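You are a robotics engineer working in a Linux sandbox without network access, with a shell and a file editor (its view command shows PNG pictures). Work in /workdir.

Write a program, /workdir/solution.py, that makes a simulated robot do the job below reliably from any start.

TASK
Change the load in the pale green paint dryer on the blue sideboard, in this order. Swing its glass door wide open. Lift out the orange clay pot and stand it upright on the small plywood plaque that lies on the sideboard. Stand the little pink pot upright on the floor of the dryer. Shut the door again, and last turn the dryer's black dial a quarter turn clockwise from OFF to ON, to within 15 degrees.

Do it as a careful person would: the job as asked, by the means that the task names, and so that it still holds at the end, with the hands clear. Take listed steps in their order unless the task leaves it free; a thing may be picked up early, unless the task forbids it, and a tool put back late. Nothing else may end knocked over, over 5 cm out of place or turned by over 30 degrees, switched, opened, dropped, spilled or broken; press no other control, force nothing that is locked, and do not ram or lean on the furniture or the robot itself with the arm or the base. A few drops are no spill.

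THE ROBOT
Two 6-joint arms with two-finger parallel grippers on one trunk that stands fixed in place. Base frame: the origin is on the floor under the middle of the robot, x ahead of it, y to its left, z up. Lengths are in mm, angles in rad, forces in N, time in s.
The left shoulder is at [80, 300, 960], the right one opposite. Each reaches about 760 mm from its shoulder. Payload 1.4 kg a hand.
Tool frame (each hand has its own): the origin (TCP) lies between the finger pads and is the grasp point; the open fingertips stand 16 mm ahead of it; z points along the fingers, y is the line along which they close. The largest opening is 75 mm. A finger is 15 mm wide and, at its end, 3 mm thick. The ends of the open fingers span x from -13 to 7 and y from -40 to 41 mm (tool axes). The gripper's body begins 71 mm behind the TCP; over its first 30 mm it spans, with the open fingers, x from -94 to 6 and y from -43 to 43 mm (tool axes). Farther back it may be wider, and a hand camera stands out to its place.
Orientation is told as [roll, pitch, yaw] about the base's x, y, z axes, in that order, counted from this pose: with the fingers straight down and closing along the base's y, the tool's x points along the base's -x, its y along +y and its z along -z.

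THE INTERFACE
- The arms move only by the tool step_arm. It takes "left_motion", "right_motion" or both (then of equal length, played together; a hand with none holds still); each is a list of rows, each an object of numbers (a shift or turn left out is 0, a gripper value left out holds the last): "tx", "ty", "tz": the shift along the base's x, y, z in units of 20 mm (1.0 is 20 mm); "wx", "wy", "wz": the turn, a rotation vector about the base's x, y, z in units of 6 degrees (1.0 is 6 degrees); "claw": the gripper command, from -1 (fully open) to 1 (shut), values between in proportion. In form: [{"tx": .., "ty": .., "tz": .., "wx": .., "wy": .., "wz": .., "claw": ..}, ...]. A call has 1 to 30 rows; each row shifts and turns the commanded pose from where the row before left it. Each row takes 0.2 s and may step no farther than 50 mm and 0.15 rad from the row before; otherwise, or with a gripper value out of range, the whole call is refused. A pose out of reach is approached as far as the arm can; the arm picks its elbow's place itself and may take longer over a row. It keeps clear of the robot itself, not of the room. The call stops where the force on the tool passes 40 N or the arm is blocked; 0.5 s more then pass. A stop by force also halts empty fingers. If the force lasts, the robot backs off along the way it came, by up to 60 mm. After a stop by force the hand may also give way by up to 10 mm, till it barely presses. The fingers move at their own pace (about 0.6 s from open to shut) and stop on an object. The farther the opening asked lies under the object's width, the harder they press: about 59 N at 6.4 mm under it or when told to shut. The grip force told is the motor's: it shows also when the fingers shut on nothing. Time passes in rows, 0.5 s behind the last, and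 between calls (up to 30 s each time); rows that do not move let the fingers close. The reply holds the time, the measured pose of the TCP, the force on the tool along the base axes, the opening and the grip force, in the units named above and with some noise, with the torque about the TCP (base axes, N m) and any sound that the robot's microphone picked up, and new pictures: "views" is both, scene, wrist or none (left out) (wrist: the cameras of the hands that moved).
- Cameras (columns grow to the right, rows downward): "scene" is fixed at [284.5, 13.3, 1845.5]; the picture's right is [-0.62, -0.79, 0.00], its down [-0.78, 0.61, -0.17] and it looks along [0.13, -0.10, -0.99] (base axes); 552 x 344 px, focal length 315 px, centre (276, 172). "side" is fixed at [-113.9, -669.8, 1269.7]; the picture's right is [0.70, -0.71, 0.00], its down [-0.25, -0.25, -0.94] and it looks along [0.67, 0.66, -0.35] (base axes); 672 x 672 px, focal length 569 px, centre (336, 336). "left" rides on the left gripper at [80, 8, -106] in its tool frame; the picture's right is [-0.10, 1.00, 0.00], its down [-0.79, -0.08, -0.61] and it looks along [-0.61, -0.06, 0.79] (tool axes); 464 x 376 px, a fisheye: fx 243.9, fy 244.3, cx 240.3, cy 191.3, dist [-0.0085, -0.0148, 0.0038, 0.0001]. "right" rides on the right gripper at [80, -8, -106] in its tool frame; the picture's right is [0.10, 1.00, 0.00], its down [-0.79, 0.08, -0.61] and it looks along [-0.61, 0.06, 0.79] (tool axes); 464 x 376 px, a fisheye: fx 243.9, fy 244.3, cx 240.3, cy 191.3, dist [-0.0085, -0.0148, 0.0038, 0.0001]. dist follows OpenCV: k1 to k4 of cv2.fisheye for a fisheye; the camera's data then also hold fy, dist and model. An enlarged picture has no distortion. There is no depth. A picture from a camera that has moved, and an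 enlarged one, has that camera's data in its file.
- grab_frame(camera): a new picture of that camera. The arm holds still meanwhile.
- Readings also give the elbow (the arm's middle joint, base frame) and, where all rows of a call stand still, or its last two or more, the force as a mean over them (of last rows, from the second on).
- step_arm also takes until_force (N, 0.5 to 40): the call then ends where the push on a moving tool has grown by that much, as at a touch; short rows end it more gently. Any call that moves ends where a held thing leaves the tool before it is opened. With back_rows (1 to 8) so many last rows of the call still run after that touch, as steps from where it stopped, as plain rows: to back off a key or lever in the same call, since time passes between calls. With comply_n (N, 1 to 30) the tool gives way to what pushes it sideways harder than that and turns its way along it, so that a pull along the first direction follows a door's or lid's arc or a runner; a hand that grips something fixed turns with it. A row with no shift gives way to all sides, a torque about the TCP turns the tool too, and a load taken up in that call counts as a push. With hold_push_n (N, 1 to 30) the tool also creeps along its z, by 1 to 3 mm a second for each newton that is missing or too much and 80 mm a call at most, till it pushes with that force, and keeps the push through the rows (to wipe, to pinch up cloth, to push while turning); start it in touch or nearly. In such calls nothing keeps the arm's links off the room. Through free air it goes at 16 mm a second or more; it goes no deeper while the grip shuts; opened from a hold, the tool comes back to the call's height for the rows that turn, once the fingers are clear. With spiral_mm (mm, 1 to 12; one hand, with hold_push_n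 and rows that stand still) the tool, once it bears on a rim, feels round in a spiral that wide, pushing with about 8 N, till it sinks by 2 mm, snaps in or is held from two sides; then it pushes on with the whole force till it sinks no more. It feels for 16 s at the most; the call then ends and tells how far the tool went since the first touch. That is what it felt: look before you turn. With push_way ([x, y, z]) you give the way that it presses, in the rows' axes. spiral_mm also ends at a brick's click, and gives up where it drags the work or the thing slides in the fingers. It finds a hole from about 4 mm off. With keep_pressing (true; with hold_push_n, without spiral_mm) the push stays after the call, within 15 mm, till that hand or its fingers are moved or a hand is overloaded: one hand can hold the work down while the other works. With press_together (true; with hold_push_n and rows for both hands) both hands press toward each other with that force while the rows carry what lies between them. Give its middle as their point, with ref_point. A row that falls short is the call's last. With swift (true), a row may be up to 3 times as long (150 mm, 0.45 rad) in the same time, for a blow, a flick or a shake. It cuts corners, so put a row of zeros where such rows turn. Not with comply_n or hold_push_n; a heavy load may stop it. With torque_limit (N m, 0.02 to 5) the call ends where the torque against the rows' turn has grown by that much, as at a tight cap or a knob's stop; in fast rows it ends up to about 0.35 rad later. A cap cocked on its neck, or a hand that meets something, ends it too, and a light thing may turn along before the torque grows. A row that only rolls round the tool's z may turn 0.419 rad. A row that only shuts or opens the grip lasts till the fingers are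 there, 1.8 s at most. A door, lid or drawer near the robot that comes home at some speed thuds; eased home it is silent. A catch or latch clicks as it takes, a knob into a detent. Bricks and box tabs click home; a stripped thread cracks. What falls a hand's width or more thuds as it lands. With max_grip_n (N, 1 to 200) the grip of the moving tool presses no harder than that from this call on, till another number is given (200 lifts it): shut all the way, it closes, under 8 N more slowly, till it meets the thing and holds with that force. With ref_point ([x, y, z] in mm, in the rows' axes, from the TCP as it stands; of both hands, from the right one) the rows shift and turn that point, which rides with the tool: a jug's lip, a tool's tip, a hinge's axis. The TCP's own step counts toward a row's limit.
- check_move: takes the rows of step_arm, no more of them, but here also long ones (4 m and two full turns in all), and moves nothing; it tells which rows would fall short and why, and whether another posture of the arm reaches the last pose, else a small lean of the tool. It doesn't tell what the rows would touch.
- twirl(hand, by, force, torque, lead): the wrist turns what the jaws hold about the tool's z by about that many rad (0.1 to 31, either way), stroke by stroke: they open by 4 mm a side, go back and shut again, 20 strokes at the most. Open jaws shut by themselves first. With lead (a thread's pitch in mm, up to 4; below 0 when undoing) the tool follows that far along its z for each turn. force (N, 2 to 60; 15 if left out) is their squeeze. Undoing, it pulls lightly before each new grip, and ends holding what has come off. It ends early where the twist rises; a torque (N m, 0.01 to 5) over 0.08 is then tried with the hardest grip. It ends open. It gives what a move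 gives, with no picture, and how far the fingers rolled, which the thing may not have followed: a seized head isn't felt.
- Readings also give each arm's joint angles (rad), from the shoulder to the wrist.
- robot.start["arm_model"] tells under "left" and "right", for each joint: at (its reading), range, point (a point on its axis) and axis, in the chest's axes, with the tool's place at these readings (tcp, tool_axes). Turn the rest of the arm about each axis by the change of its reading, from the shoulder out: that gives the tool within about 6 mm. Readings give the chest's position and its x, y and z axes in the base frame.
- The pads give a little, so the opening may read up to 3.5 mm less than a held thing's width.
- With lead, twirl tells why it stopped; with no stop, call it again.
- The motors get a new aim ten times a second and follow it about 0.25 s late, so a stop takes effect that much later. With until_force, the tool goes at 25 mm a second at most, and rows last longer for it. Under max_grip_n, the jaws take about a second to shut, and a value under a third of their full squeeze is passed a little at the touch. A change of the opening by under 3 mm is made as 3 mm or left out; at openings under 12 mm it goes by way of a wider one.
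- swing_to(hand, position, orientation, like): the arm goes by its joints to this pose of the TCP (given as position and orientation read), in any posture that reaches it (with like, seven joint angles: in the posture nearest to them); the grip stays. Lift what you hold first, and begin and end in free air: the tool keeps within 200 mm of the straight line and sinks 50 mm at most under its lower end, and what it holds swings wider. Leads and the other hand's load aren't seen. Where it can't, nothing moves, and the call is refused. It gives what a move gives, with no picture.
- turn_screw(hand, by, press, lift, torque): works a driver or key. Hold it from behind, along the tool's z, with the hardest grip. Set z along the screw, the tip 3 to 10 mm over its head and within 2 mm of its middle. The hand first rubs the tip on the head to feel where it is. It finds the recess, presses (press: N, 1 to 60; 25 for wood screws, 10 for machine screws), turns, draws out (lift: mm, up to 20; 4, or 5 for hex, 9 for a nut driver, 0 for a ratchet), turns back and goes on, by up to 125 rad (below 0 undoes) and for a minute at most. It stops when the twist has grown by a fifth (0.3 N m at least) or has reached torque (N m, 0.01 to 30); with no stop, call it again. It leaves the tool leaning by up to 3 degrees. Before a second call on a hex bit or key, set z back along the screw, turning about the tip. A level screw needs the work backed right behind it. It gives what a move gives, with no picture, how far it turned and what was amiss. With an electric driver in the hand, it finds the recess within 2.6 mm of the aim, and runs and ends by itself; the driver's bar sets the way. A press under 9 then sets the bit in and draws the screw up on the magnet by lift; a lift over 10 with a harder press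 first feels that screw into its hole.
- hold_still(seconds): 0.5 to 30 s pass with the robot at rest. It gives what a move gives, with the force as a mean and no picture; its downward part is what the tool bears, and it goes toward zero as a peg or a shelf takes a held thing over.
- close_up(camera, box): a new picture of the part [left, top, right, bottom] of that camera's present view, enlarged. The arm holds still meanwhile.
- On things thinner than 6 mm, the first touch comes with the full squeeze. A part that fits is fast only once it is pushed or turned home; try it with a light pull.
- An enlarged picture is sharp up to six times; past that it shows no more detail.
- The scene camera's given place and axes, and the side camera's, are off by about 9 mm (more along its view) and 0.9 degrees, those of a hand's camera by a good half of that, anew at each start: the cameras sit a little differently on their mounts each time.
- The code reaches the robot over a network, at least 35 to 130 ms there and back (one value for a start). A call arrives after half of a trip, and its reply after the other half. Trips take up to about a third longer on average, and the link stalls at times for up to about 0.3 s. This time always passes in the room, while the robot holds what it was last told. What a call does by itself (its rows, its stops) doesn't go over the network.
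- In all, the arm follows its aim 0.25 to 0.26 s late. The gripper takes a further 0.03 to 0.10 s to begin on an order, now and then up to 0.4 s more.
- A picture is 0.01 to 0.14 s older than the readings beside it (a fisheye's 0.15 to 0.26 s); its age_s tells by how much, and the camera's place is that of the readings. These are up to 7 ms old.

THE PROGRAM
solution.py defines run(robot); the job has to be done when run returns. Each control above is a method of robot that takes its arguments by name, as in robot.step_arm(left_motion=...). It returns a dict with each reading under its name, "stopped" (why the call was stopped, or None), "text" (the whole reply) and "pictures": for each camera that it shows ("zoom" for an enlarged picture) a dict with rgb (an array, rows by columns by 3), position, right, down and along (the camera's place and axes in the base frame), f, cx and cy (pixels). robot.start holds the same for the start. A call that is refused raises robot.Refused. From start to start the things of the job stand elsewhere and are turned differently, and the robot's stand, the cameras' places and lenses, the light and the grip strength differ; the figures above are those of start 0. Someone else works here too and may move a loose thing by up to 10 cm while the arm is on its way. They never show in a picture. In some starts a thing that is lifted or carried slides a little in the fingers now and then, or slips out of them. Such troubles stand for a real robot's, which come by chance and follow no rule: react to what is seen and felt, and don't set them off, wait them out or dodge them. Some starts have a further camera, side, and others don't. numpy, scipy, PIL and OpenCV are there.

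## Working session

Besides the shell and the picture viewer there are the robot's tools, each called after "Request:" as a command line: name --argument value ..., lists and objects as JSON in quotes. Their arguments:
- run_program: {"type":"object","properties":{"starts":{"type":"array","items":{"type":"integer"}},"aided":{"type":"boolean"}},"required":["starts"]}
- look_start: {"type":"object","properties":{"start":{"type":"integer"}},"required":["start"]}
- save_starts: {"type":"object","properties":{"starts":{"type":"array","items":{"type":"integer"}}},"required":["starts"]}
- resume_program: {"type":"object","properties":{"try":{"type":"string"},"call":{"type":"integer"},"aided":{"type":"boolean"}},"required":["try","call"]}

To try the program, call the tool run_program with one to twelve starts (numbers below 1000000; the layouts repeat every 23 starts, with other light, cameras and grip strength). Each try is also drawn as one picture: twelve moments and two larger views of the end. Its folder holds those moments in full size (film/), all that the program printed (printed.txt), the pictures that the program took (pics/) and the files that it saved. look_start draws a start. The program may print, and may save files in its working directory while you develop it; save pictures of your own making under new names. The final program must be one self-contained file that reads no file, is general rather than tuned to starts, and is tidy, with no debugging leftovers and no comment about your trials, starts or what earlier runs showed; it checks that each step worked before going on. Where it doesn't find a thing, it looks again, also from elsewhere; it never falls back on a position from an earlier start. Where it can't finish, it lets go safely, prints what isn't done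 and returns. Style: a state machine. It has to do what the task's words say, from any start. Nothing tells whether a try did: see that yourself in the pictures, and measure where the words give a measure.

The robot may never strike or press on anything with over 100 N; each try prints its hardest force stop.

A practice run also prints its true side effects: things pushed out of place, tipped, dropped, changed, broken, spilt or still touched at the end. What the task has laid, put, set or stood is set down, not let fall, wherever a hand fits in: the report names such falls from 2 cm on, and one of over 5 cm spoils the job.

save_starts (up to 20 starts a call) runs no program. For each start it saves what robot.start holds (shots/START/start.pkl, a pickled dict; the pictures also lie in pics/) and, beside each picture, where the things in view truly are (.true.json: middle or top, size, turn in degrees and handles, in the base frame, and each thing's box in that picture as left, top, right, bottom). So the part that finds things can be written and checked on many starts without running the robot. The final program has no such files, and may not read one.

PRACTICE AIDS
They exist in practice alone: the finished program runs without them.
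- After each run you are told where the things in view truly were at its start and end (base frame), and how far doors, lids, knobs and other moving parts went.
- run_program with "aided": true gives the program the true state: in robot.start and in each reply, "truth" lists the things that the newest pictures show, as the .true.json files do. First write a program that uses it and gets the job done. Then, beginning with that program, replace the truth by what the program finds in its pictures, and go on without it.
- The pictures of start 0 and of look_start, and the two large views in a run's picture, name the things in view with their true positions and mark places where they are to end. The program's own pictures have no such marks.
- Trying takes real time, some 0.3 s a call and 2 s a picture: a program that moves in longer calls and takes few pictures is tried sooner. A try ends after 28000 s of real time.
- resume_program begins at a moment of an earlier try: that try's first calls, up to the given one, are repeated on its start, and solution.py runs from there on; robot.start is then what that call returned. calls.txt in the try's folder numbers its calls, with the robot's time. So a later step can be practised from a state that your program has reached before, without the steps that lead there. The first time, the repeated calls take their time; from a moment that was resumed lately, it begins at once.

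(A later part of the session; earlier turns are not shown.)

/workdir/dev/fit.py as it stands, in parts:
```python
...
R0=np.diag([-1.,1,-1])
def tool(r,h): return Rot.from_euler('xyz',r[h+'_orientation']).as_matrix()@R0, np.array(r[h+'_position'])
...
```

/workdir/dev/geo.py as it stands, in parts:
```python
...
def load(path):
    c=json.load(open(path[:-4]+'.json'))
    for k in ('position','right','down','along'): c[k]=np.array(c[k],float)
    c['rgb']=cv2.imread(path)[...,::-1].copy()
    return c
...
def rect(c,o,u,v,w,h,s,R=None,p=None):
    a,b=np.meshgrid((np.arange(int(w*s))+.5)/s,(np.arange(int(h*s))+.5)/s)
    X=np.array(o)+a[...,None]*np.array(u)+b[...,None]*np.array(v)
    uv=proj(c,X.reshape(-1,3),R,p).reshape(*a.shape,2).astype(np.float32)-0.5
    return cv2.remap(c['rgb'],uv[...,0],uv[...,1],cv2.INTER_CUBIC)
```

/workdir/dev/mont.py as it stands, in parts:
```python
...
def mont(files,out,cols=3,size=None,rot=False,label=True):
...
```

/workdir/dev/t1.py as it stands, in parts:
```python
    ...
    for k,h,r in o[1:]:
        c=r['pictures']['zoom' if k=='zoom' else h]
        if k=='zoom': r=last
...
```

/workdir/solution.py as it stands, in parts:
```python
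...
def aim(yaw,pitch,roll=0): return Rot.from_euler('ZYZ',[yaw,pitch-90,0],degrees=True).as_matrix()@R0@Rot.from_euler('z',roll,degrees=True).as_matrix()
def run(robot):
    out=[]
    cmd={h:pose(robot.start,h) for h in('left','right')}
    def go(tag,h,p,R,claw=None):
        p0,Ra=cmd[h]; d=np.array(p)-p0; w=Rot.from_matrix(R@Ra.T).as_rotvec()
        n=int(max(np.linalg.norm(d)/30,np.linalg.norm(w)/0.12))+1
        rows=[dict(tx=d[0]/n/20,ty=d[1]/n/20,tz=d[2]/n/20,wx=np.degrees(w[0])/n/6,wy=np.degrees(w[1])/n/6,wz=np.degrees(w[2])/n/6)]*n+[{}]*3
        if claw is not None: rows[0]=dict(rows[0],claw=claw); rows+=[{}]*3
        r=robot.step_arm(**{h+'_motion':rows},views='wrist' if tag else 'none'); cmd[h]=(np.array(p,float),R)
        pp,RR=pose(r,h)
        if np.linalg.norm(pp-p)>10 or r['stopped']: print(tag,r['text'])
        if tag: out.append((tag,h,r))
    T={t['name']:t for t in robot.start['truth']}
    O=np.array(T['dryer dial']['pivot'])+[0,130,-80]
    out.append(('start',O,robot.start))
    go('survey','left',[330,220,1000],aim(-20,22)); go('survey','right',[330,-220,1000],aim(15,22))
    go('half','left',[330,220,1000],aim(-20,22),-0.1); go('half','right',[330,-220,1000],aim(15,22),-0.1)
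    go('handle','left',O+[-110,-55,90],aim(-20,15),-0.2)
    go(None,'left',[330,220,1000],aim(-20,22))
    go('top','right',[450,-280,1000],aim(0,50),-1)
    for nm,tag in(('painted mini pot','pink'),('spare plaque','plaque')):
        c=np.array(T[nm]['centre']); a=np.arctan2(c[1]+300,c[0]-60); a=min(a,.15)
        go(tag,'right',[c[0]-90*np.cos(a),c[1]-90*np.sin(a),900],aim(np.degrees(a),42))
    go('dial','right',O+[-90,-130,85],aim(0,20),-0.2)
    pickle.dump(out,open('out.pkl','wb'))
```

```bash
cd /workdir && cat dev/fit.py && cat dev/ba.py | head -120
```

```text
from geo import *
from scipy import ndimage as ndi
R0=np.diag([-1.,1,-1])
def tool(r,h): return Rot.from_euler('xyz',r[h+'_orientation']).as_matrix()@R0, np.array(r[h+'_position'])
LUM=np.array([.33,.34,.33]); GRN=np.array([-.7,1.4,-.7])
PAR=dict(top=202,bot=8,yr=-170,yl=112,dep=172,dy0=-159,dy1=-101,dz0=132,dz1=152,fx=-13,bx=-3,oy0=-88,oy1=111,oz0=22,oz1=190,iy0=-73,iy1=97,iz0=36,iz1=176,dr=18,sf=-103,sb=345,sl=195,st=-22,dyc=-130)
BLU=np.array([-.7,0,.7])
def seg(a,b,inward,w,name,step=6,trim=3):
    a,b=np.array(a,float),np.array(b,float); L=np.linalg.norm(b-a); return (a,b,np.array(inward,float),np.array(w,float),name,trim)
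def box_outline(lo,hi,eye,w,name):
    out=[]; lo=np.array(lo,float); hi=np.array(hi,float); c=(lo+hi)/2
    for k in range(3):
        i,j=(k+1)%3,(k+2)%3
        for si in (0,1):
            for sj in (0,1):
                vi=eye[i]>hi[i] if si else eye[i]<lo[i]; vj=eye[j]>hi[j] if sj else eye[j]<lo[j]
                if vi!=vj:
                    a=lo.copy(); a[i]=(lo,hi)[si][i]; a[j]=(lo,hi)[sj][j]; b=a.copy(); b[k]=hi[k]
                    n=np.zeros(3); n[i]=1-2*si; n[j]=1-2*sj
                    out.append(seg(a,b,n,w,f'{name}{k}{si}{sj}'))
    return out
def dryer(eye,P=PAR):
    g=type('o',(),P)
    S=box_outline([0,g.yr,g.bot],[g.dep,g.yl,g.top],eye,GRN,'box')
    S=[seg(s[0],[0,-95,g.bot],*s[2:5]) if s[4]=='box100' else s for s in S]
    S=[s for s in S if not(s[0][0]==0 and s[1][0]==0 and s[0][1]==g.yl)]
    S+=[seg([0,g.dy0,g.dz0],[0,g.dy1,g.dz0],[0,0,-1],LUM,'d0'),seg([0,g.dy0,g.dz1],[0,g.dy1,g.dz1],[0,0,1],LUM,'d1'),
        seg([0,g.dy0,g.dz0],[0,g.dy0,g.dz1],[0,-1,0],GRN,'d2'),seg([0,g.dy1,g.dz0],[0,g.dy1,g.dz1],[0,1,0],GRN,'d3')]
    W=np.array([1.,-.3,0])
    for nm,ax,v,lo,hi,sg in [('oy0',1,g.oy0,g.oz0,g.oz1,1),('iy0',1,g.iy0,g.iz0,g.iz1,-1),('iy1',1,g.iy1,g.iz0,g.iz1,1),('oz0',2,g.oz0,g.oy0,g.oy1,1),('oz1',2,g.oz1,g.oy0,g.oy1,-1),('iz0',2,g.iz0,g.iy0,g.iy1,-1),('iz1',2,g.iz1,g.iy0,g.iy1,1)]:
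        side=(eye[ax]-v)*sg<0
        if side and nm[0]=='o' : continue
        x=g.bx if side and nm=='iz0' else g.fx
        if side and nm!='iz0' and abs(eye[ax]-v)/abs(eye[0])>.15 : continue
        a=np.array([x,0.,0]); b=a.copy(); a[ax]=b[ax]=v; a[3-ax]=lo; b[3-ax]=hi; n=np.zeros(3); n[ax]=sg
        S.append(seg(a,b,n,W,nm))
    S+=[seg([g.sf,-700,0],[g.sf,g.sl,0],[0,0,1],LUM,'sf'),seg([g.sf,-700,g.st],[g.sf,g.sl,g.st],[0,0,1],LUM,'st'),seg([g.sb,-700,0],[g.sb,g.sl,0],[-1,0,0],BLU,'sb')]
    if eye[1]<g.sl: S+=[seg([g.sf,g.sl,0],[g.sb,g.sl,0],[0,-1,0],BLU,'sl')]
    n=16
    for k in range(n):
        t0,t1=2*np.pi*k/n,2*np.pi*(k+1)/n; m=(t0+t1)/2; u=np.array([0,np.cos(m),np.sin(m)]); v=np.array([0,-u[2],u[1]])
        c=np.array([0,g.dyc,80])+g.dr*u
        if (eye-c)@u<0 or u[2]<-.3: continue
        S.append(seg(c-3*v,c+3*v,u,LUM,'dial',trim=2.9))
    return S
def sample(S,counts=None,step=6):
    P=[];T=[];N=[];W=[];I=[];C=[]
    for k,(a,b,n,w,name,trim) in enumerate(S):
        L=np.linalg.norm(b-a); m=counts[k] if counts else max(1,int((L-2*trim)/(step*(2.5 if name[0]=='s' else 1)))); C.append(m)
        t=(trim+(np.arange(m)+.5)/m*(L-2*trim))/L
        P.append(a+t[:,None]*(b-a)); T+= [(b-a)/L]*m; N+=[n]*m; W+=[w]*m; I+=[k]*m
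    return np.vstack(P),np.array(T),np.array(N),np.array(W),np.array(I),C
def normals(c,R,p,P,T,N):
    uv=proj(c,P,R,p); t=proj(c,P+T,R,p)-uv; n=np.c_[-t[:,1],t[:,0]]; n/=np.linalg.norm(n,axis=1)[:,None]+1e-9
    s=np.sign(((proj(c,P+N,R,p)-uv)*n).sum(1)); return uv,n*s[:,None]
def look(img,uv):
    m=(uv-.5).astype(np.float32); return cv2.remap(img,m[...,0],m[...,1],cv2.INTER_LINEAR,borderMode=cv2.BORDER_REPLICATE)
def search(img,free,uv,n,W,rng,thr=3.):
    o=np.arange(-rng-1,rng+1.01,.5); q=uv[:,None]+o[None,:,None]*n[:,None]
    prof=(look(img,q)*W[:,None]).sum(2); d=(prof[:,4:]-prof[:,:-4])/2; o=o[2:-2]
    k=np.argmax(np.minimum(d,d.max(1,keepdims=True)*.999+1e3)*np.exp(-.5*(o/rng)**2),1); r=np.arange(len(k))
    for _ in range(2):
        k=np.clip(k,1,len(o)-2); k=k+np.argmax(np.c_[d[r,k-1],d[r,k],d[r,k+1]],1)-1
    ok=(k>0)&(k<len(o)-1); k=np.clip(k,1,len(o)-2)
    a,b,cc=d[r,k-1],d[r,k],d[r,k+1]; off=o[k]+.5*np.clip(.5*(a-cc)/np.minimum(a-2*b+cc,-1e-6),-.5,.5)
    hit=uv+off[:,None]*n
    ok&=(b>thr)&(look(free,hit[:,None])[:,0]>.99)
    return hit,ok,b
def move(R,p,x): return Rot.from_rotvec(x[:3]).as_matrix()@R,p+x[3:]
def free_mask(c,Rt,pt,w):
    H,Wd=c['rgb'].shape[:2]; m=np.zeros((H,Wd),np.uint8)
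    for s in (-1,1):
        F=np.array([[7,0,16],[7,4,16],[-13,0,16],[-94,0,-60],[7,28,-60],[7,0,-70],[7,28,-75]],float); F[:,1]=s*(F[:,1]+w/2)
        cv2.fillConvexPoly(m,cv2.convexHull(proj(c,F@Rt.T+pt).astype(np.int32)),1)
    B=np.array([[8,y,-62] for y in np.linspace(-65,65,9)]+[[8,70,-130],[8,-70,-130]],float)
    cv2.fillPoly(m,[proj(c,B@Rt.T+pt).astype(np.int32)],1)
    m=cv2.dilate(m,np.ones((25,25),np.uint8))
    yy,xx=np.mgrid[:H,:Wd]
    if c.get('model')=='fisheye': m[np.hypot(xx-c['cx'],yy-c['cy'])>235]=1
    m[:3]=m[-3:]=1; m[:,:3]=m[:,-3:]=1
    return (1-m).astype(np.float32)
def hidden(p,P,I,S):
    d=P-p; out=np.zeros(len(P),bool); nm=np.array([s[4] for s in S])[I]
    for lo,hi,m in (([-15,-172,0],[174,120,204],np.char.startswith(nm,'s')),([-46,-86,58],[-14,-74,152],np.ones(len(P),bool)),([-13,-88,22],[-1,111,190],np.char.startswith(nm,'box')),([40,-440,0],[200,-330,105],nm=='sb')):
        t=(np.array([lo,hi])[:,None]-p)/d; out|=m&(t.min(0).max(1)<np.minimum(t.max(0).min(1),1))
    return out
def refine(c,img,free,R,p,ranges,P_=PAR):
    for rng in ranges:
        S=dryer(p,P_); P,T,N,W,I,C=sample(S)
        uv,n=normals(c,R,p,P,T,N); vis=(look(free,uv[:,None])[:,0]>.99)&~hidden(p,P,I,S)
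        hit,ok,b=search(img,free,uv,n,W,rng); ok&=vis
        x=np.zeros(6); J=np.array([((proj(c,P,*move(R,p,e*d))-uv)*n).sum(1)/d for e,d in zip(np.eye(6),[1e-3]*3+[.3]*3)]).T
        e=((hit-uv)*n).sum(1); sc=max(.4,rng/4)
        for it in range(8):
            r=e-J@x; w=ok/(1+(r/(sc*(3 if it<2 else 1)))**2)**2
            x=np.linalg.solve(J.T@(J*w[:,None])+np.diag([1/.05**2]*3+[1/12**2]*3)*sc**2,J.T@(w*e))
        R,p=move(R,p,x)
    r=e-J@x; inl=ok&(abs(r)<1)
    return R,p,dict(n=inl.sum(),vis=vis.sum(),hit=hit,nrm=n,ok=ok,inl=inl,I=I,S=S,C=C,r=r,uv=uv,visible=vis,cov=np.linalg.inv(J.T@(J*w[:,None])+1e-9*np.eye(6)))
def coarse(c,img,free,R,p):
    S=dryer(p); P,T,N,W,I,C=sample(S,step=10); uv,n=normals(c,R,p,P,T,N)
    b=cv2.GaussianBlur(img,(0,0),2)
    g=np.radians(np.arange(-8,8.1,.8)); rot=np.array(np.meshgrid(g,g,np.radians([-5,-2.5,0,2.5,5]))).reshape(3,-1).T
    M=Rot.from_rotvec(rot).as_matrix()
    X=np.einsum('ni,kij->knj',(P-p)@R,M); q=proj_cam(c,X.reshape(-1,3)).reshape(len(M),-1,2)
    d=((look(b,q+2.5*n)-look(b,q-2.5*n))*W).sum(2); sc=(np.tanh(d/15)*look(free,q)*~hidden(p,P,I,S)).sum(1)
    out=[]
    for k in np.argsort(-sc):
        if all(np.linalg.norm((rot[k]-rot[j])[:2])>.03 for j in out): out.append(k)
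        if len(out)==4: break
    return [R@M[k] for k in out]
def locate(c,free,R,p,P_=PAR):
    img=c['rgb'].astype(np.float32)
    res=[refine(c,img,free,Rk,p,(10,8,6,5,4,3,2,2),P_) for Rk in coarse(c,img,free,R,p)]
    return max(res,key=lambda r:r[2]['n'])
def draw(c,f,s=2):
    im=cv2.resize(c['rgb'],None,fx=s,fy=s,interpolation=cv2.INTER_CUBIC)[...,::-1].copy()
    for u,v,i in zip(f['uv'],f['visible'],f['inl']):
        if v: cv2.circle(im,tuple(((u*s-.5)*16).astype(int)),16,(0,255,0) if i else (0,0,255),-1,cv2.LINE_AA,4)
    return im
from fit import *; from mont import mont
import fit
A=pickle.load(open('allr.pkl','rb'))
names=[k for k in PAR if k not in('dyc',)]
P_=dict(PAR)
for rnd in range(5):
    H=np.zeros((len(names),)*2); gv=np.zeros(len(names)); tot=0; vis=0; per={}
    for a in A:
        c=a['c']; img=c['rgb'].astype(np.float32)
        a['R'],a['p'],f=locate(c,a['free'],axes(c),c['position']-a['O'],P_) if rnd in(0,3) else refine(c,img,a['free'],a['R'],a['p'],(4,3,3,2),P_); a['f']=f
        R,p=a['R'],a['p']; tot+=f['n']; vis+=f['vis']
        if f['n']<.5*f['vis']: continue
        S=dryer(p,P_); P,T,N,W,I,C=sample(S); uv,n=normals(c,R,p,P,T,N)
        hit,ok,b=search(img,a['free'],uv,n,W,3); ok&=~hidden(p,P,I,S)&(look(a['free'],uv[:,None])[:,0]>.99)
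        e=((hit-uv)*n).sum(1); w=ok/(1+(e/1.)**2)**2
        for k,s in enumerate(S):
            m=ok&(I==k)
            if m.sum()>1: per.setdefault(s[4],[]).append(np.median(e[m]))
        J=np.array([((proj(c,P,*move(R,p,v*d))-uv)*n).sum(1)/d for v,d in zip(np.eye(6),[1e-3]*3+[.3]*3)]).T
        K=[]
        for k in names:
            S2=dryer(p,dict(P_,**{k:P_[k]+.01}))
            K.append(((proj(c,sample(S2,C)[0],R,p)-uv)*n).sum(1)/.01 if [s[4] for s in S2]==[s[4] for s in S] else np.zeros(len(P)))
        K=np.array(K).T
        JJ=np.linalg.inv(J.T@(J*w[:,None])+np.diag([1/.05**2]*3+[1/12**2]*3)); KJ=K.T@(J*w[:,None])
        H+=K.T@(K*w[:,None])-KJ@JJ@KJ.T; gv+=K.T@(w*e)-KJ@JJ@(J.T@(w*e))
    pw=np.array([1e4 if k in('yr','oz0','top') else .5 for k in names])
    x=np.linalg.solve(H+np.diag(pw),gv+pw*np.array([PAR[k]-P_[k] for k in names]))
    for k,d in zip(names,x): P_[k]=round(P_[k]+d,2)
    print(tot,vis,{k:float(v) for k,v in P_.items()})
print({k:(len(v),round(float(np.median(v)),2),round(float(np.std(v)),2)) for k,v in per.items()})
pickle.dump(A,open('allr2.pkl','wb')); pickle.dump(P_,open('par.pkl','wb'))
V=[a for a in A if a['k']=='view']
for a in V[:48]:
    c=a['c'];print(a['s'],a['h'],a['f']['n'],a['f']['vis'],np.degrees(Rot.from_matrix(a['R']@axes(c).T).as_rotvec()).round(1),(a['p']+a['O']-c['position']).round(1),np.sqrt(np.diag(a['f']['cov']))[3:].round(1))
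mont([draw(a['c'],a['f'],1.4)[::-1,::-1] for a in V[5::16]],'a.png',3)
```

```bash
cd /workdir/dev && cat > v1.py <<'E'
from fit import *; from mont import mont
import sys
s=sys.argv[1]
D=pickle.load(open(f'../runs/006_start{s}/out.pkl','rb'))
ims=[]
for t,h,r in D[1:]:
    im=r['pictures'][h]['rgb'][::-1,::-1,::-1].copy(); cv2.putText(im,t+' '+h,(3,12),0,0.4,(0,255,255),1); ims.append(im)
mont(ims,'a.png',3)
E
python v1.py 0
```

```text
(no output)
```

View /workdir/dev/a.png

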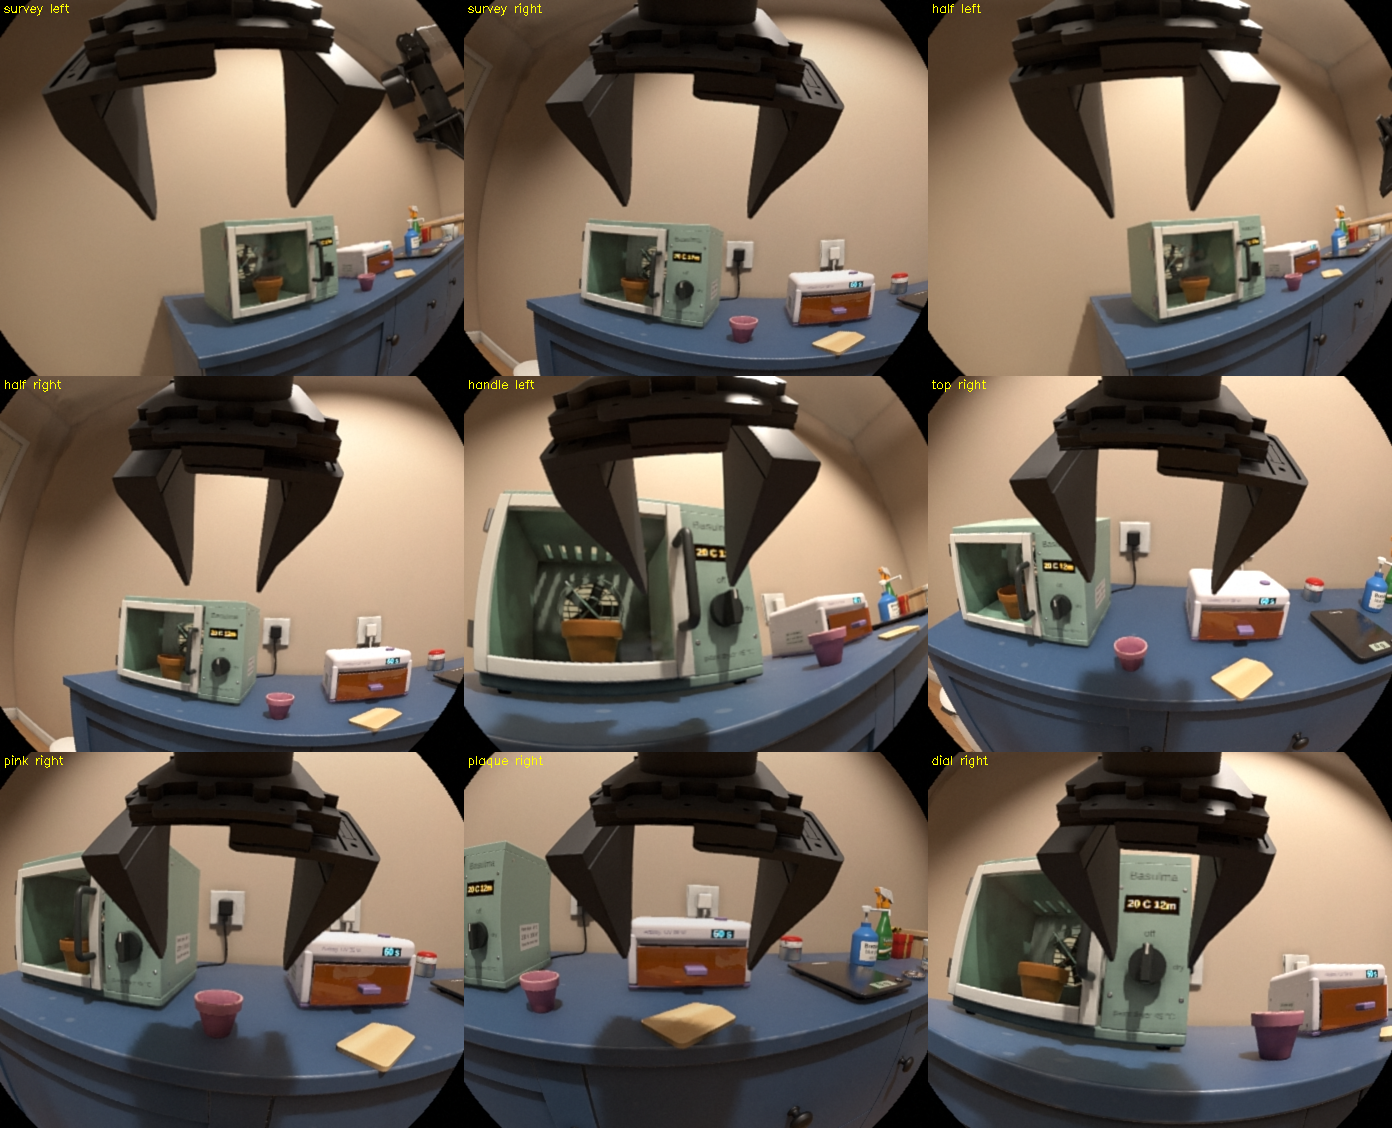

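```bash
cd /workdir && ls runs/003_start0 runs/003_start0/pics runs/004_start0/pics | head -80; cat shots/0/pics/000_side.true.json | head -c 5000
```

```text
runs/003_start0:
calls.txt
film
film.png
pics
printed.txt
solution.py

runs/003_start0/pics:
000_left.json
000_left.png
000_right.json
000_right.png
000_scene.json
000_scene.png
000_side.json
000_side.png
001_zoom.json
001_zoom.png
002_zoom.json
002_zoom.png
003_zoom.json
003_zoom.png
004_zoom.json
004_zoom.png
005_zoom.json
005_zoom.png
007_right.json
007_right.png
007_scene.json
007_scene.png
008_side.json
008_side.png
009_zoom.json
009_zoom.png
010_zoom.json
010_zoom.png

runs/004_start0/pics:
000_left.json
000_left.png
000_right.json
000_right.png
000_scene.json
000_scene.png
000_side.json
000_side.png
002_zoom.json
002_zoom.png
003_zoom.json
003_zoom.png
004_zoom.json
004_zoom.png
005_zoom.json
005_zoom.png
006_zoom.json
006_zoom.png
007_zoom.json
007_zoom.png
008_right.json
008_right.png
010_zoom.json
010_zoom.png
011_zoom.json
011_zoom.png
012_right.json
012_right.png
013_zoom.json
013_zoom.png
014_zoom.json
014_zoom.png
015_right.json
015_right.png
016_zoom.json
016_zoom.png
017_zoom.json
017_zoom.png
018_right.json
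018_right.png
020_zoom.json
{"time_s": 0.0, "things": [{"name": "dryer door", "centre": [632.0, 4.0, 906.0], "handles": [[600.0, -80.0, 905.0]], "moves": "turns", "axis": [0.0, 0.0, -1.0], "pivot": [634.0, 111.0, 900.0], "now": 0.0, "shut_open": [0.0, 110.0], "box": [328, 274, 408, 381]}, {"name": "spare clay pot", "centre": [690.0, 0.0, 848.0], "size": [66.0, 66.0, 56.0], "yaw": 90.0, "tilt": 0, "foot_top_z": [820.0, 876.0], "box": [371, 328, 398, 363]}, {"name": "spare plaque", "centre": [584.0, -412.0, 803.0], "size": [92.0, 60.0, 6.0], "yaw": -54.0, "tilt": 0, "foot_top_z": [800.0, 806.0], "box": [524, 457, 595, 489]}, {"name": "painted mini pot", "centre": [608.0, -244.0, 820.0], "size": [47.0, 47.0, 40.0], "yaw": 17.0, "tilt": 0, "foot_top_z": [800.0, 840.0], "box": [455, 398, 485, 430]}, {"name": "dryer dial", "centre": [631.0, -130.0, 880.0], "handles": [[624.0, -130.0, 880.0]], "moves": "turns", "axis": [1.0, 0.0, 0.0], "pivot": [640.0, -130.0, 880.0], "now": 0.0, "shut_open": [0.0, 90.0], "box": [415, 347, 434, 370]}]}
```

```bash
cd /workdir && cp solution.py dev/collect6.py && python - <<'E'
s=open('solution.py').read()
i=s.index("    go('survey'")
s=s[:i]+'''    go(None,'left',[420,60,1050],aim(0,30))
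    go('side','right',[350,-120,1090],aim(75,20))
    r=robot.close_up(camera='right',box=[130,20,350,170]); out.append(('zoom','right',r))
    go(None,'left',[420,60,1050],aim(-50,30))
    go('side','right',[440,-120,1090],aim(75,20))
    go(None,'left',[420,60,1050],aim(0,30),0.7)
    go('side','right',[350,-120,1090],aim(75,20))
    r=robot.close_up(camera='side',box=[180,150,380,350]); out.append(('zoom','side',r))
    for c in (-1,-.6,-.2,.2,.6,1): go('fing','right',[330,-220,1000],aim(15,15),c)
    r=robot.close_up(camera='right',box=[170,120,310,260]); out.append(('zoom','right',r))
    pickle.dump(out,open('out.pkl','wb'))
'''
open('solution.py','w').write(s)
E
```

```text
(no output)
```

Request:
run_program --starts '[0]' --aided true

```text
start 0: the program ran to its end; ended at 33 s after 15 calls; force stops 0; side effects: none; picture: runs/007_start0/film.png
truly, at the start (base frame, mm): dryer door middle [632.0, 4.0, 906.0], turned to 0.0 degrees (shut 0.0, open 110.0); spare clay pot middle [690.0, 0.0, 848.0], turned 90.0 degrees; spare plaque middle [584.0, -412.0, 803.0], turned -54.0 degrees; painted mini pot middle [608.0, -244.0, 820.0], turned 17.0 degrees; dryer dial middle [631.0, -130.0, 880.0], turned to 0.0 degrees (shut 0.0, open 90.0)
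truly, at the end (base frame, mm): dryer door middle [632.0, 4.0, 906.0], turned to 0.0 degrees (shut 0.0, open 110.0); spare clay pot middle [690.0, 0.0, 848.0], turned 90.0 degrees; spare plaque middle [584.0, -412.0, 803.0], turned -54.0 degrees; painted mini pot middle [608.0, -244.0, 820.0], turned 17.0 degrees; paint dryer top [710.0, 5.0, 820.0], turned 90.0 degrees; dryer dial middle [631.0, -130.0, 880.0], turned to 0.0 degrees (shut 0.0, open 90.0); paint dryer middle [726.0, -26.0, 902.0], turned -90.0 degrees; dryer fan middle [803.0, 5.0, 910.0], turned to 0.0 degrees (shut 0.0, open 360.0)
truly, parts that move: dryer door turns from 0 (shut) to 110 (open) degrees: 0 at the start, 0 to 0 on the way, 0 at the end; dryer dial turns from 0 (shut) to 90 (open) degrees: 0 at the start, 0 to 0 on the way, 0 at the end; dryer fan turns from 0 (shut) to 360 (open) degrees: 0 at the start, 0 to 0 on the way, 0 at the end
```

```bash
cd /workdir/dev && cat > v2.py <<'E'
from fit import *; from mont import mont
import sys
D=pickle.load(open(f'../runs/007_start0/out.pkl','rb'))
ims=[]
for t,h,r in D[1:]:
    im=r['pictures']['zoom' if t=='zoom' else h]['rgb'][::-1,::-1,::-1].copy()
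    if h=='side': im=im[::-1,::-1]
    im=(255*(im/255.)**.6).astype(np.uint8).copy(); cv2.putText(im,t+' '+h,(3,12),0,0.4,(0,255,255),1); ims.append(im)
mont(ims[:5]+ims[-1:],'a.png',3,600)
E
python v2.py 0
```

```text
(no output)
```

View /workdir/dev/a.png

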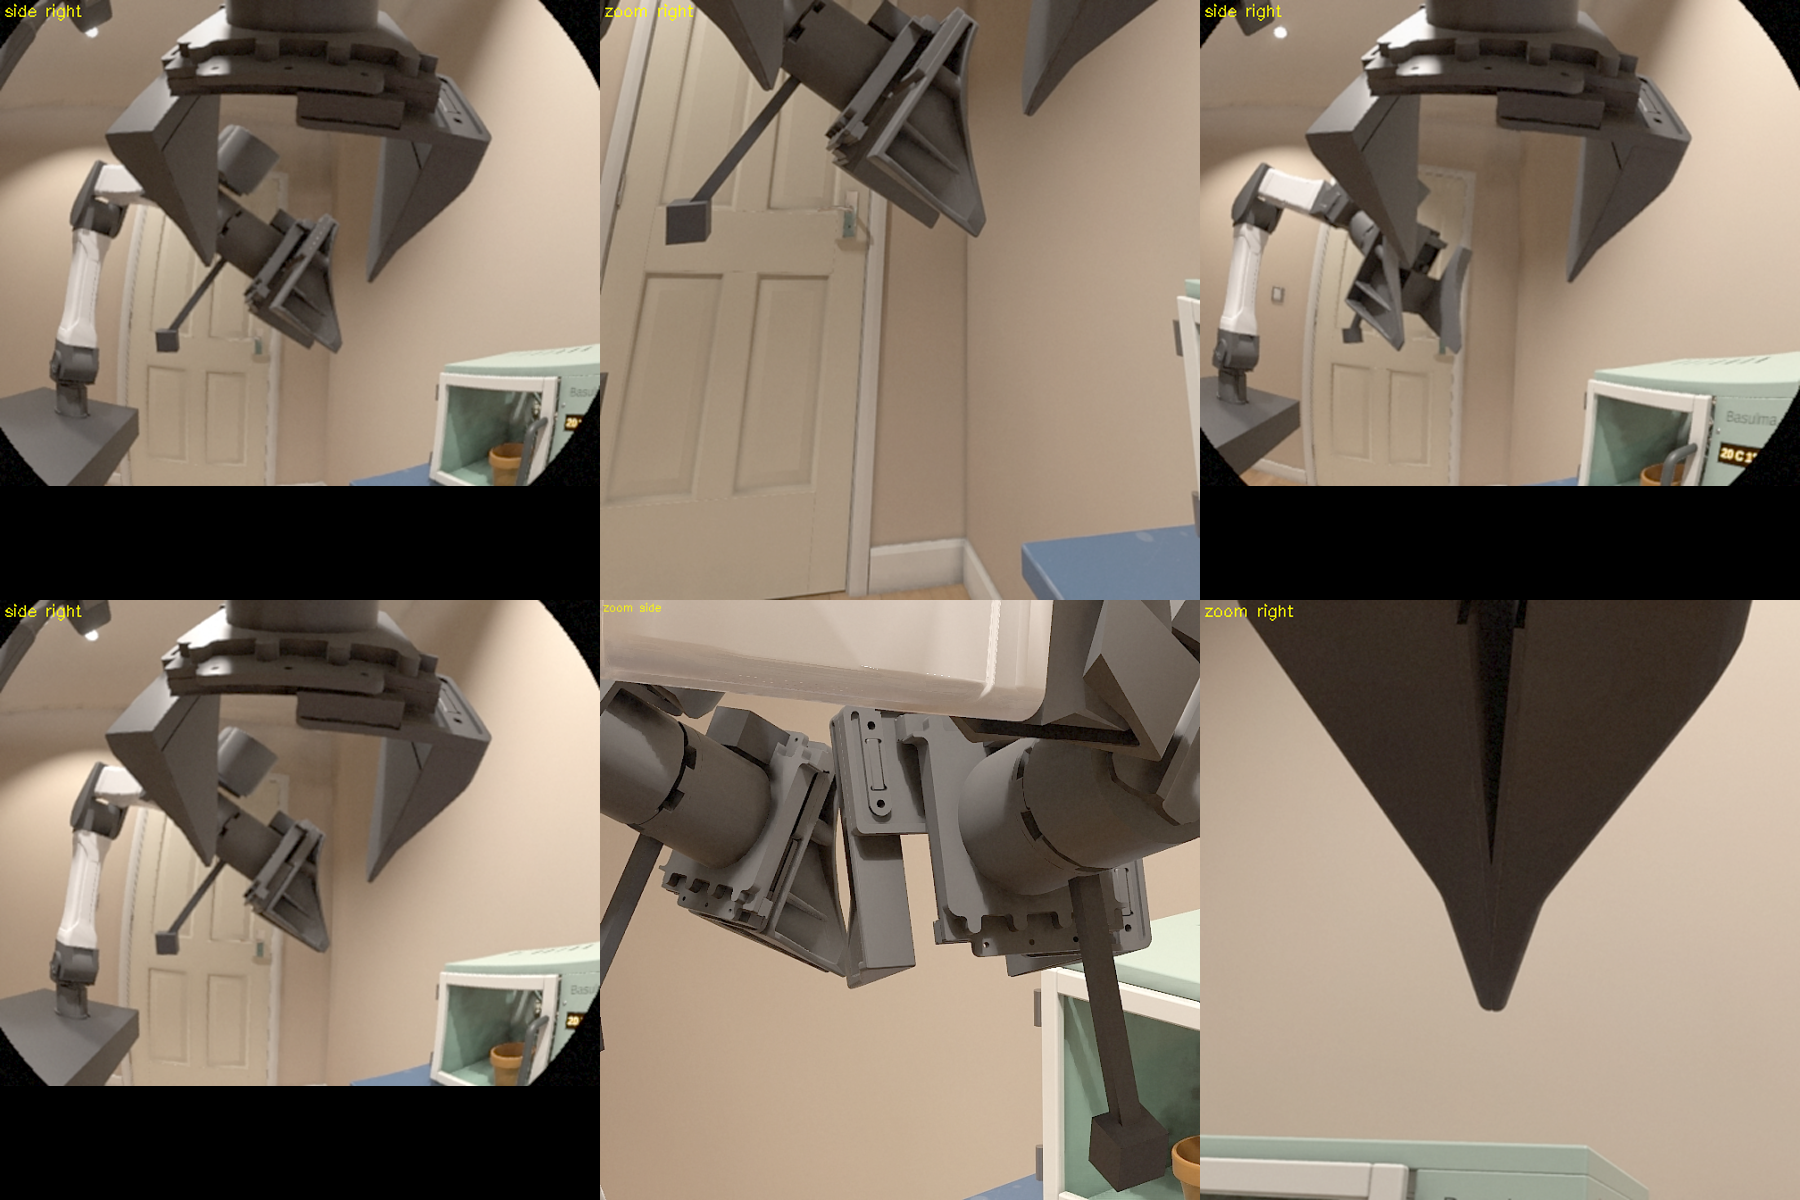

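```bash
cd /workdir/dev && cat > v3.py <<'E'
from fit import *; from mont import mont
D=pickle.load(open(f'../runs/007_start0/out.pkl','rb'))
r=D[4][2]; c=r['pictures']['right']; R,p=tool(r,'left'); print(p,c['position'])
c={k:(np.array(v,float) if k in('position','right','down','along') else v) for k,v in c.items()}
ims=[]
for cc,y in((c,-5),):
    im=rect(cc,p+R@[-160,y,-260],R[:,2],R[:,0],320,300,3)
    im=(255*(im[...,::-1]/255.)**.6).astype(np.uint8).copy()
    for z in range(-260,60,20): cv2.line(im,((z+260)*3,0),((z+260)*3,900),(0,200,0) if z else (0,0,255),1); cv2.putText(im,str(z),((z+260)*3,10),0,.35,(0,0,0))
    for x in range(-160,140,20): cv2.line(im,(0,(x+160)*3),(960,(x+160)*3),(0,200,0) if x else (0,0,255),1); cv2.putText(im,str(x),(0,(x+160)*3),0,.35,(0,0,0))
    ims.append(im)
cv2.imwrite('a.png',ims[0])
E
python v3.py
```

```text
[ 419.2   60.6 1050.1] [ 325.6 -243.5 1053. ]
```

View /workdir/dev/a.png

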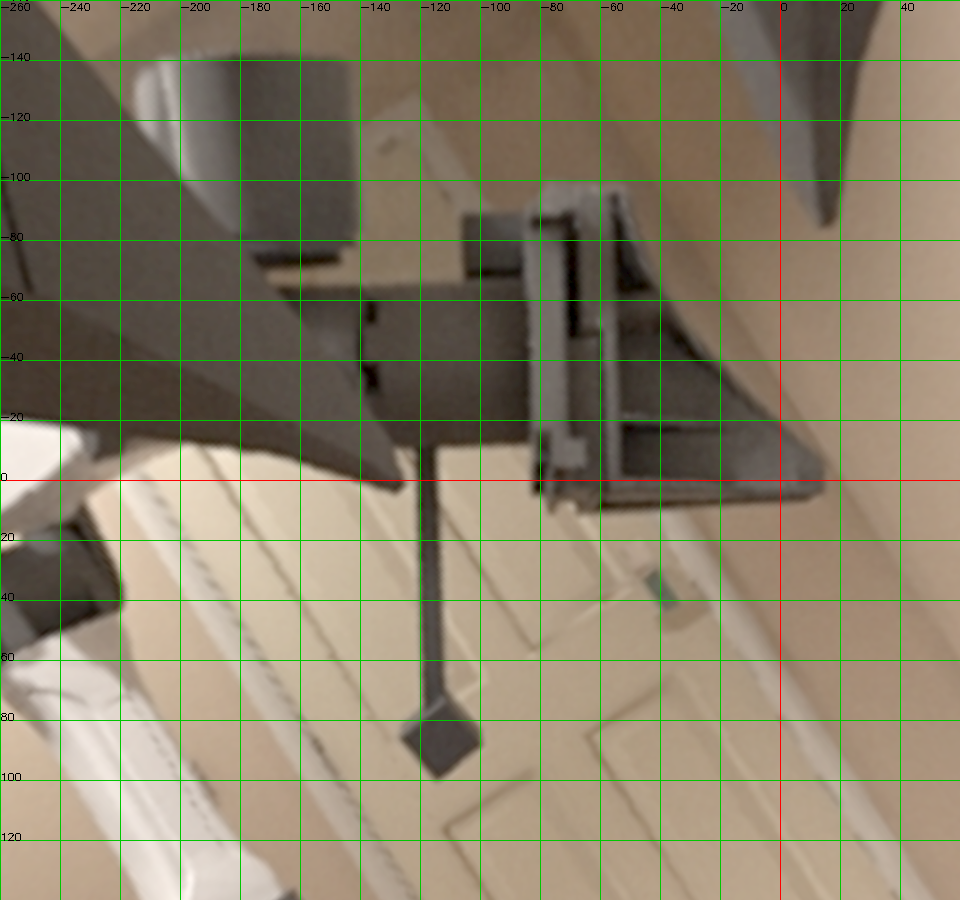

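```bash
cd /workdir/dev && cat > t5.py <<'E'
from fit import *; from kin import *
np.set_printoptions(precision=2,suppress=True,linewidth=170)
def aim(yaw,pitch,roll=0): return Rot.from_euler('ZYZ',[yaw,pitch-90,0],degrees=True).as_matrix()@R0
rows=[]
for s in range(12):
    D=pickle.load(open(f'../runs/006_start{s}/out.pkl','rb')); O=D[0][1]; st=D[0][2]
    prev={h:np.array(st[h+'_joint angles']) for h in('left','right')}
    for t,h,r in D[1:]:
        q=np.array(r[h+'_joint angles']); dq=(q-prev[h])[IDX]; prev[h]=q
        tg={'survey':([330,220,1000],aim(-20,22)) if h=='left' else([330,-220,1000],aim(15,22)),'handle':(O+[-110,-55,90],aim(-20,15)),'top':([450,-280,1000],aim(0,50)),'dial':(O+[-90,-130,85],aim(0,20))}.get(t)
        if not tg: continue
        T,p,ax,pts=fk(st['arm_model'][h],q,full=True); R,pp=tool(r,h)
        J=np.vstack([np.cross(ax,p-pts).T,ax.T]); e=np.r_[pp-tg[0],Rot.from_matrix(R@tg[1].T).as_rotvec()]
        if s<5: print(s,t,h,'dq',np.degrees(dq).round(0),'err',np.degrees(np.linalg.solve(J,e)),e[:3],'fk',(p-pp).round(1))
print(st['arm_model']['left']); print({k:v for k,v in r['pictures'][h].items() if k!='rgb'}); print(r['text'])
E
python t5.py
```

```text
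0 survey left dq [ 13. -53.  65. -80.  -7.  -2.] err [-0.3   0.18 -0.49  0.6  -0.1   0.2 ] [0.2 1.  1. ] fk [-0.1 -0.3  0.1]
0 survey right dq [ -5. -51.  63. -80.   3. -22.] err [ 0.36  0.53 -0.8   0.68  0.63  0.31] [0.6 0.4 1.6] fk [-0.3  0.1 -0.6]
0 handle left dq [ 29.  87. -47. -47.  28.   9.] err [-0.04 -0.66  0.37 -0.17 -0.22 -0.16] [-0.5  0.3  4.5] fk [-0.3  0.2 -0.7]
0 top right dq [-14.  47. -46.  26.  -1.   2.] err [ 0.13 -0.39  0.49 -0.5  -0.26 -0.  ] [-0.4  1.6  0.4] fk [-0.1  0.2  0.2]
0 dial right dq [ 38.  15.   2. -36.  24.  10.] err [-0.24 -0.57  0.49  0.43 -0.42  0.2 ] [-2.  -1.9  0.1] fk [-0.1  0.2 -0.4]
1 survey left dq [ 47. -53.  64. -79.  -7.  30.] err [ 0.33  0.12 -0.81  0.79  0.22  0.01] [-0.1 -1.   3.1] fk [ 0.1 -0.1  0.6]
1 survey right dq [-20. -53.  65. -79.   3. -37.] err [-0.31 -0.33 -0.56  1.22 -0.21 -0.  ] [-1.4 -1.4  1.6] fk [ 0.   0.1 -0.3]
1 handle left dq [ 22.  71. -17. -60.  21.   7.] err [-0.74 -1.13  1.03  0.55 -1.07 -0.25] [-2.2  5.8  0.4] fk [ 0.2 -0.2  0.6]
1 top right dq [-14.  48. -45.  24.  -0.   1.] err [ 0.31 -0.2   1.14 -1.05 -0.13 -0.16] [-0.9  2.3 -3.9] fk [-0.  -0.2  0.1]
1 dial right dq [ 50.  25. -13. -29.  39.  17.] err [ 0.02 -0.7   0.85 -0.13 -0.27 -0.08] [-2.7 -1.4  0.8] fk [0.2 0.  0.3]
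2 survey left dq [-14. -58.  70. -80.  -5. -29.] err [ 0.38 -0.03 -0.23  0.52  0.56  0.57] [-0.8 -0.5  0.1] fk [0.4 0.  0.6]
2 survey right dq [ 18. -75.  59. -52.   3.   1.] err [ 0.12  0.35 -0.6   0.64  0.22 -0.01] [0.2 0.  0.9] fk [0.1 0.1 0.5]
2 handle left dq [ 18.  78. -30. -55.  17.   5.] err [-0.03 -0.66  0.33  0.44 -0.02 -0.03] [-1.4  1.1  2. ] fk [ 0.6 -0.   0.9]
2 top right dq [-14.  47. -46.  26.  -1.   1.] err [ 0.16 -0.48  0.54 -0.58 -0.28 -0.51] [-0.4  1.5  0.8] fk [ 0.1 -0.1  0.3]
2 dial right dq [ 48.  21. -11. -28.  34.  15.] err [-0.38 -0.75  0.43  0.46 -0.38  0.17] [-0.2 -3.4  2.4] fk [-0.5  0.3 -0.7]
3 survey left dq [ 13. -53.  65. -80.  -6.  -2.] err [-0.38  0.3  -0.38  0.08 -0.26  0.33] [1.1 0.6 1.4] fk [-0.1  0.1 -0. ]
3 survey right dq [  8. -54.  67. -80.   3.  -8.] err [-0.2  -0.1  -0.23  0.42 -0.38  0.57] [-0.6  0.4  0.8] fk [ 0.2 -0.1  0.2]
3 handle left dq [ 29.  86. -46. -46.  27.   8.] err [-0.35 -1.03  0.54  0.24 -0.63  0.05] [0.1 2.4 5.4] fk [ 0.   0.4 -0.3]
3 top right dq [-14.  47. -46.  27.  -0.   1.] err [-0.22 -0.51 -0.08  0.18 -0.25 -0.53] [-0.7 -1.2  3.4] fk [-0.1 -0.5  0.5]
3 dial right dq [ 45.  11.   6. -37.  24.  10.] err [-0.05 -0.86  0.43  0.95 -0.18  0.48] [-2.9 -1.   1.3] fk [ 0.1 -0.2  0.1]
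4 survey left dq [ 13. -53.  65. -79.  -6.  -2.] err [-0.12 -0.31 -0.49  1.06  0.46  0.34] [-1.   1.9  1.5] fk [-0.1 -0.4 -0.4]
4 survey right dq [-20. -52.  65. -79.   3. -36.] err [ 0.14  0.01 -1.07  1.45  0.14 -0.04] [-0.9  0.   3.3] fk [ 0.   0.1 -0.1]
4 handle left dq [ 29.  87. -46. -47.  28.   8.] err [ 0.12 -0.65  0.75 -0.51  0.28 -0.12] [-1.8  1.1  3.1] fk [-0.3 -0.3 -0.5]
4 top right dq [-14.  47. -45.  24.  -1.   1.] err [-0.05 -0.56  0.73 -0.86 -0.47 -0.54] [-0.1  0.6  0.7] fk [-0.  -0.3 -0.4]
4 dial right dq [ 40.   8.  12. -38.  24.  10.] err [ 0.02 -0.8   0.68  0.74 -0.33  0.02] [-4.  -0.8 -0.2] fk [0.2 0.1 1. ]
{'at': [-0.61226, 0.08727, 0.0, 1.53275, 1.5139, 1.58371, -0.60912], 'range': [[-2.58309, 3.01942], [-1.53589, 2.05949], [0.0, 0.0], [0.03491, 3.05433], [-1.53589, 1.53589], [0.03491, 3.10669], [-2.05949, 2.05949]], 'point': [[60.0, 300.0, -40.9], [76.4, 311.5, 0.0], [76.4, 311.5, 0.0], [95.2, 324.7, 263.0], [297.9, 467.0, 310.9], [330.7, 490.1, 237.2], [298.3, 467.9, 201.6]], 'axis': [[0.0, 0.0, -1.0], [-0.5747, 0.8184, 0.0], [0.0, 0.0, 0.0], [-0.5747, 0.8184, 0.0], [-0.5747, 0.8184, 0.0], [0.8183, 0.5747, 0.0078], [0.001, -0.015, 0.9999]], 'slides': [False, False, False, False, False, False, False], 'tcp': [254.2, 469.7, 70.7], 'tool_axes': [[-1.0, -0.0032, 0.001], [-0.0032, 0.9999, 0.015], [-0.001, 0.015, -0.9999]]}
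{'position': array([371. , -39.3, 849.1]), 'right': array([-0.04,  0.99, -0.1 ]), 'down': array([-0.3 ,  0.08,  0.95]), 'along': array([0.95, 0.07, 0.3 ]), 'f': 243.9, 'cx': 240.3, 'cy': 191.3, 'fy': 244.3, 'dist': array([-0.01, -0.01,  0.  ,  0.  ]), 'model': 'fisheye', 'age_s': 0.22}
time_s: 28.9
left_position: [329.2, 220.3, 996.9]
left_orientation: [-0.012, -1.183, -0.337]
left_contact_force: [-0.3, -1.6, -1.2]
left_mean force: [-0.03, -1.86, -1.81]
left_wrist_torque: [-0.04, -0.04, 0.07]
left_grip_width: 45.1
left_grasp_force: 0.0
left_joint angles: [0.227, -0.84, 0.0, 2.681, 0.119, 1.457, -0.042]
left_elbow: [-112.0, 339.9, 1136.0]
right_position: [499.2, -30.9, 885.0]
right_orientation: [-0.007, -1.215, 0.017]
right_contact_force: [-2.0, -3.1, 1.6]
right_mean force: [-3.11, -3.09, 1.65]
right_wrist_torque: [-0.01, 0.09, 0.07]
right_grip_width: 45.1
right_grasp_force: 0.0
right_joint angles: [0.731, 0.518, 0.0, 2.044, -0.529, 2.239, 0.297]
right_elbow: [172.0, -198.8, 1189.0]
right joints allow a turn about the tool's z of: [1.745, -2.269]
chest position: [-0.0, -0.0, 960.0]
chest axes: [[1.0, 0.0, 0.0], [0.0, 1.0, 0.0], [0.0, 0.0, 1.0]]
```

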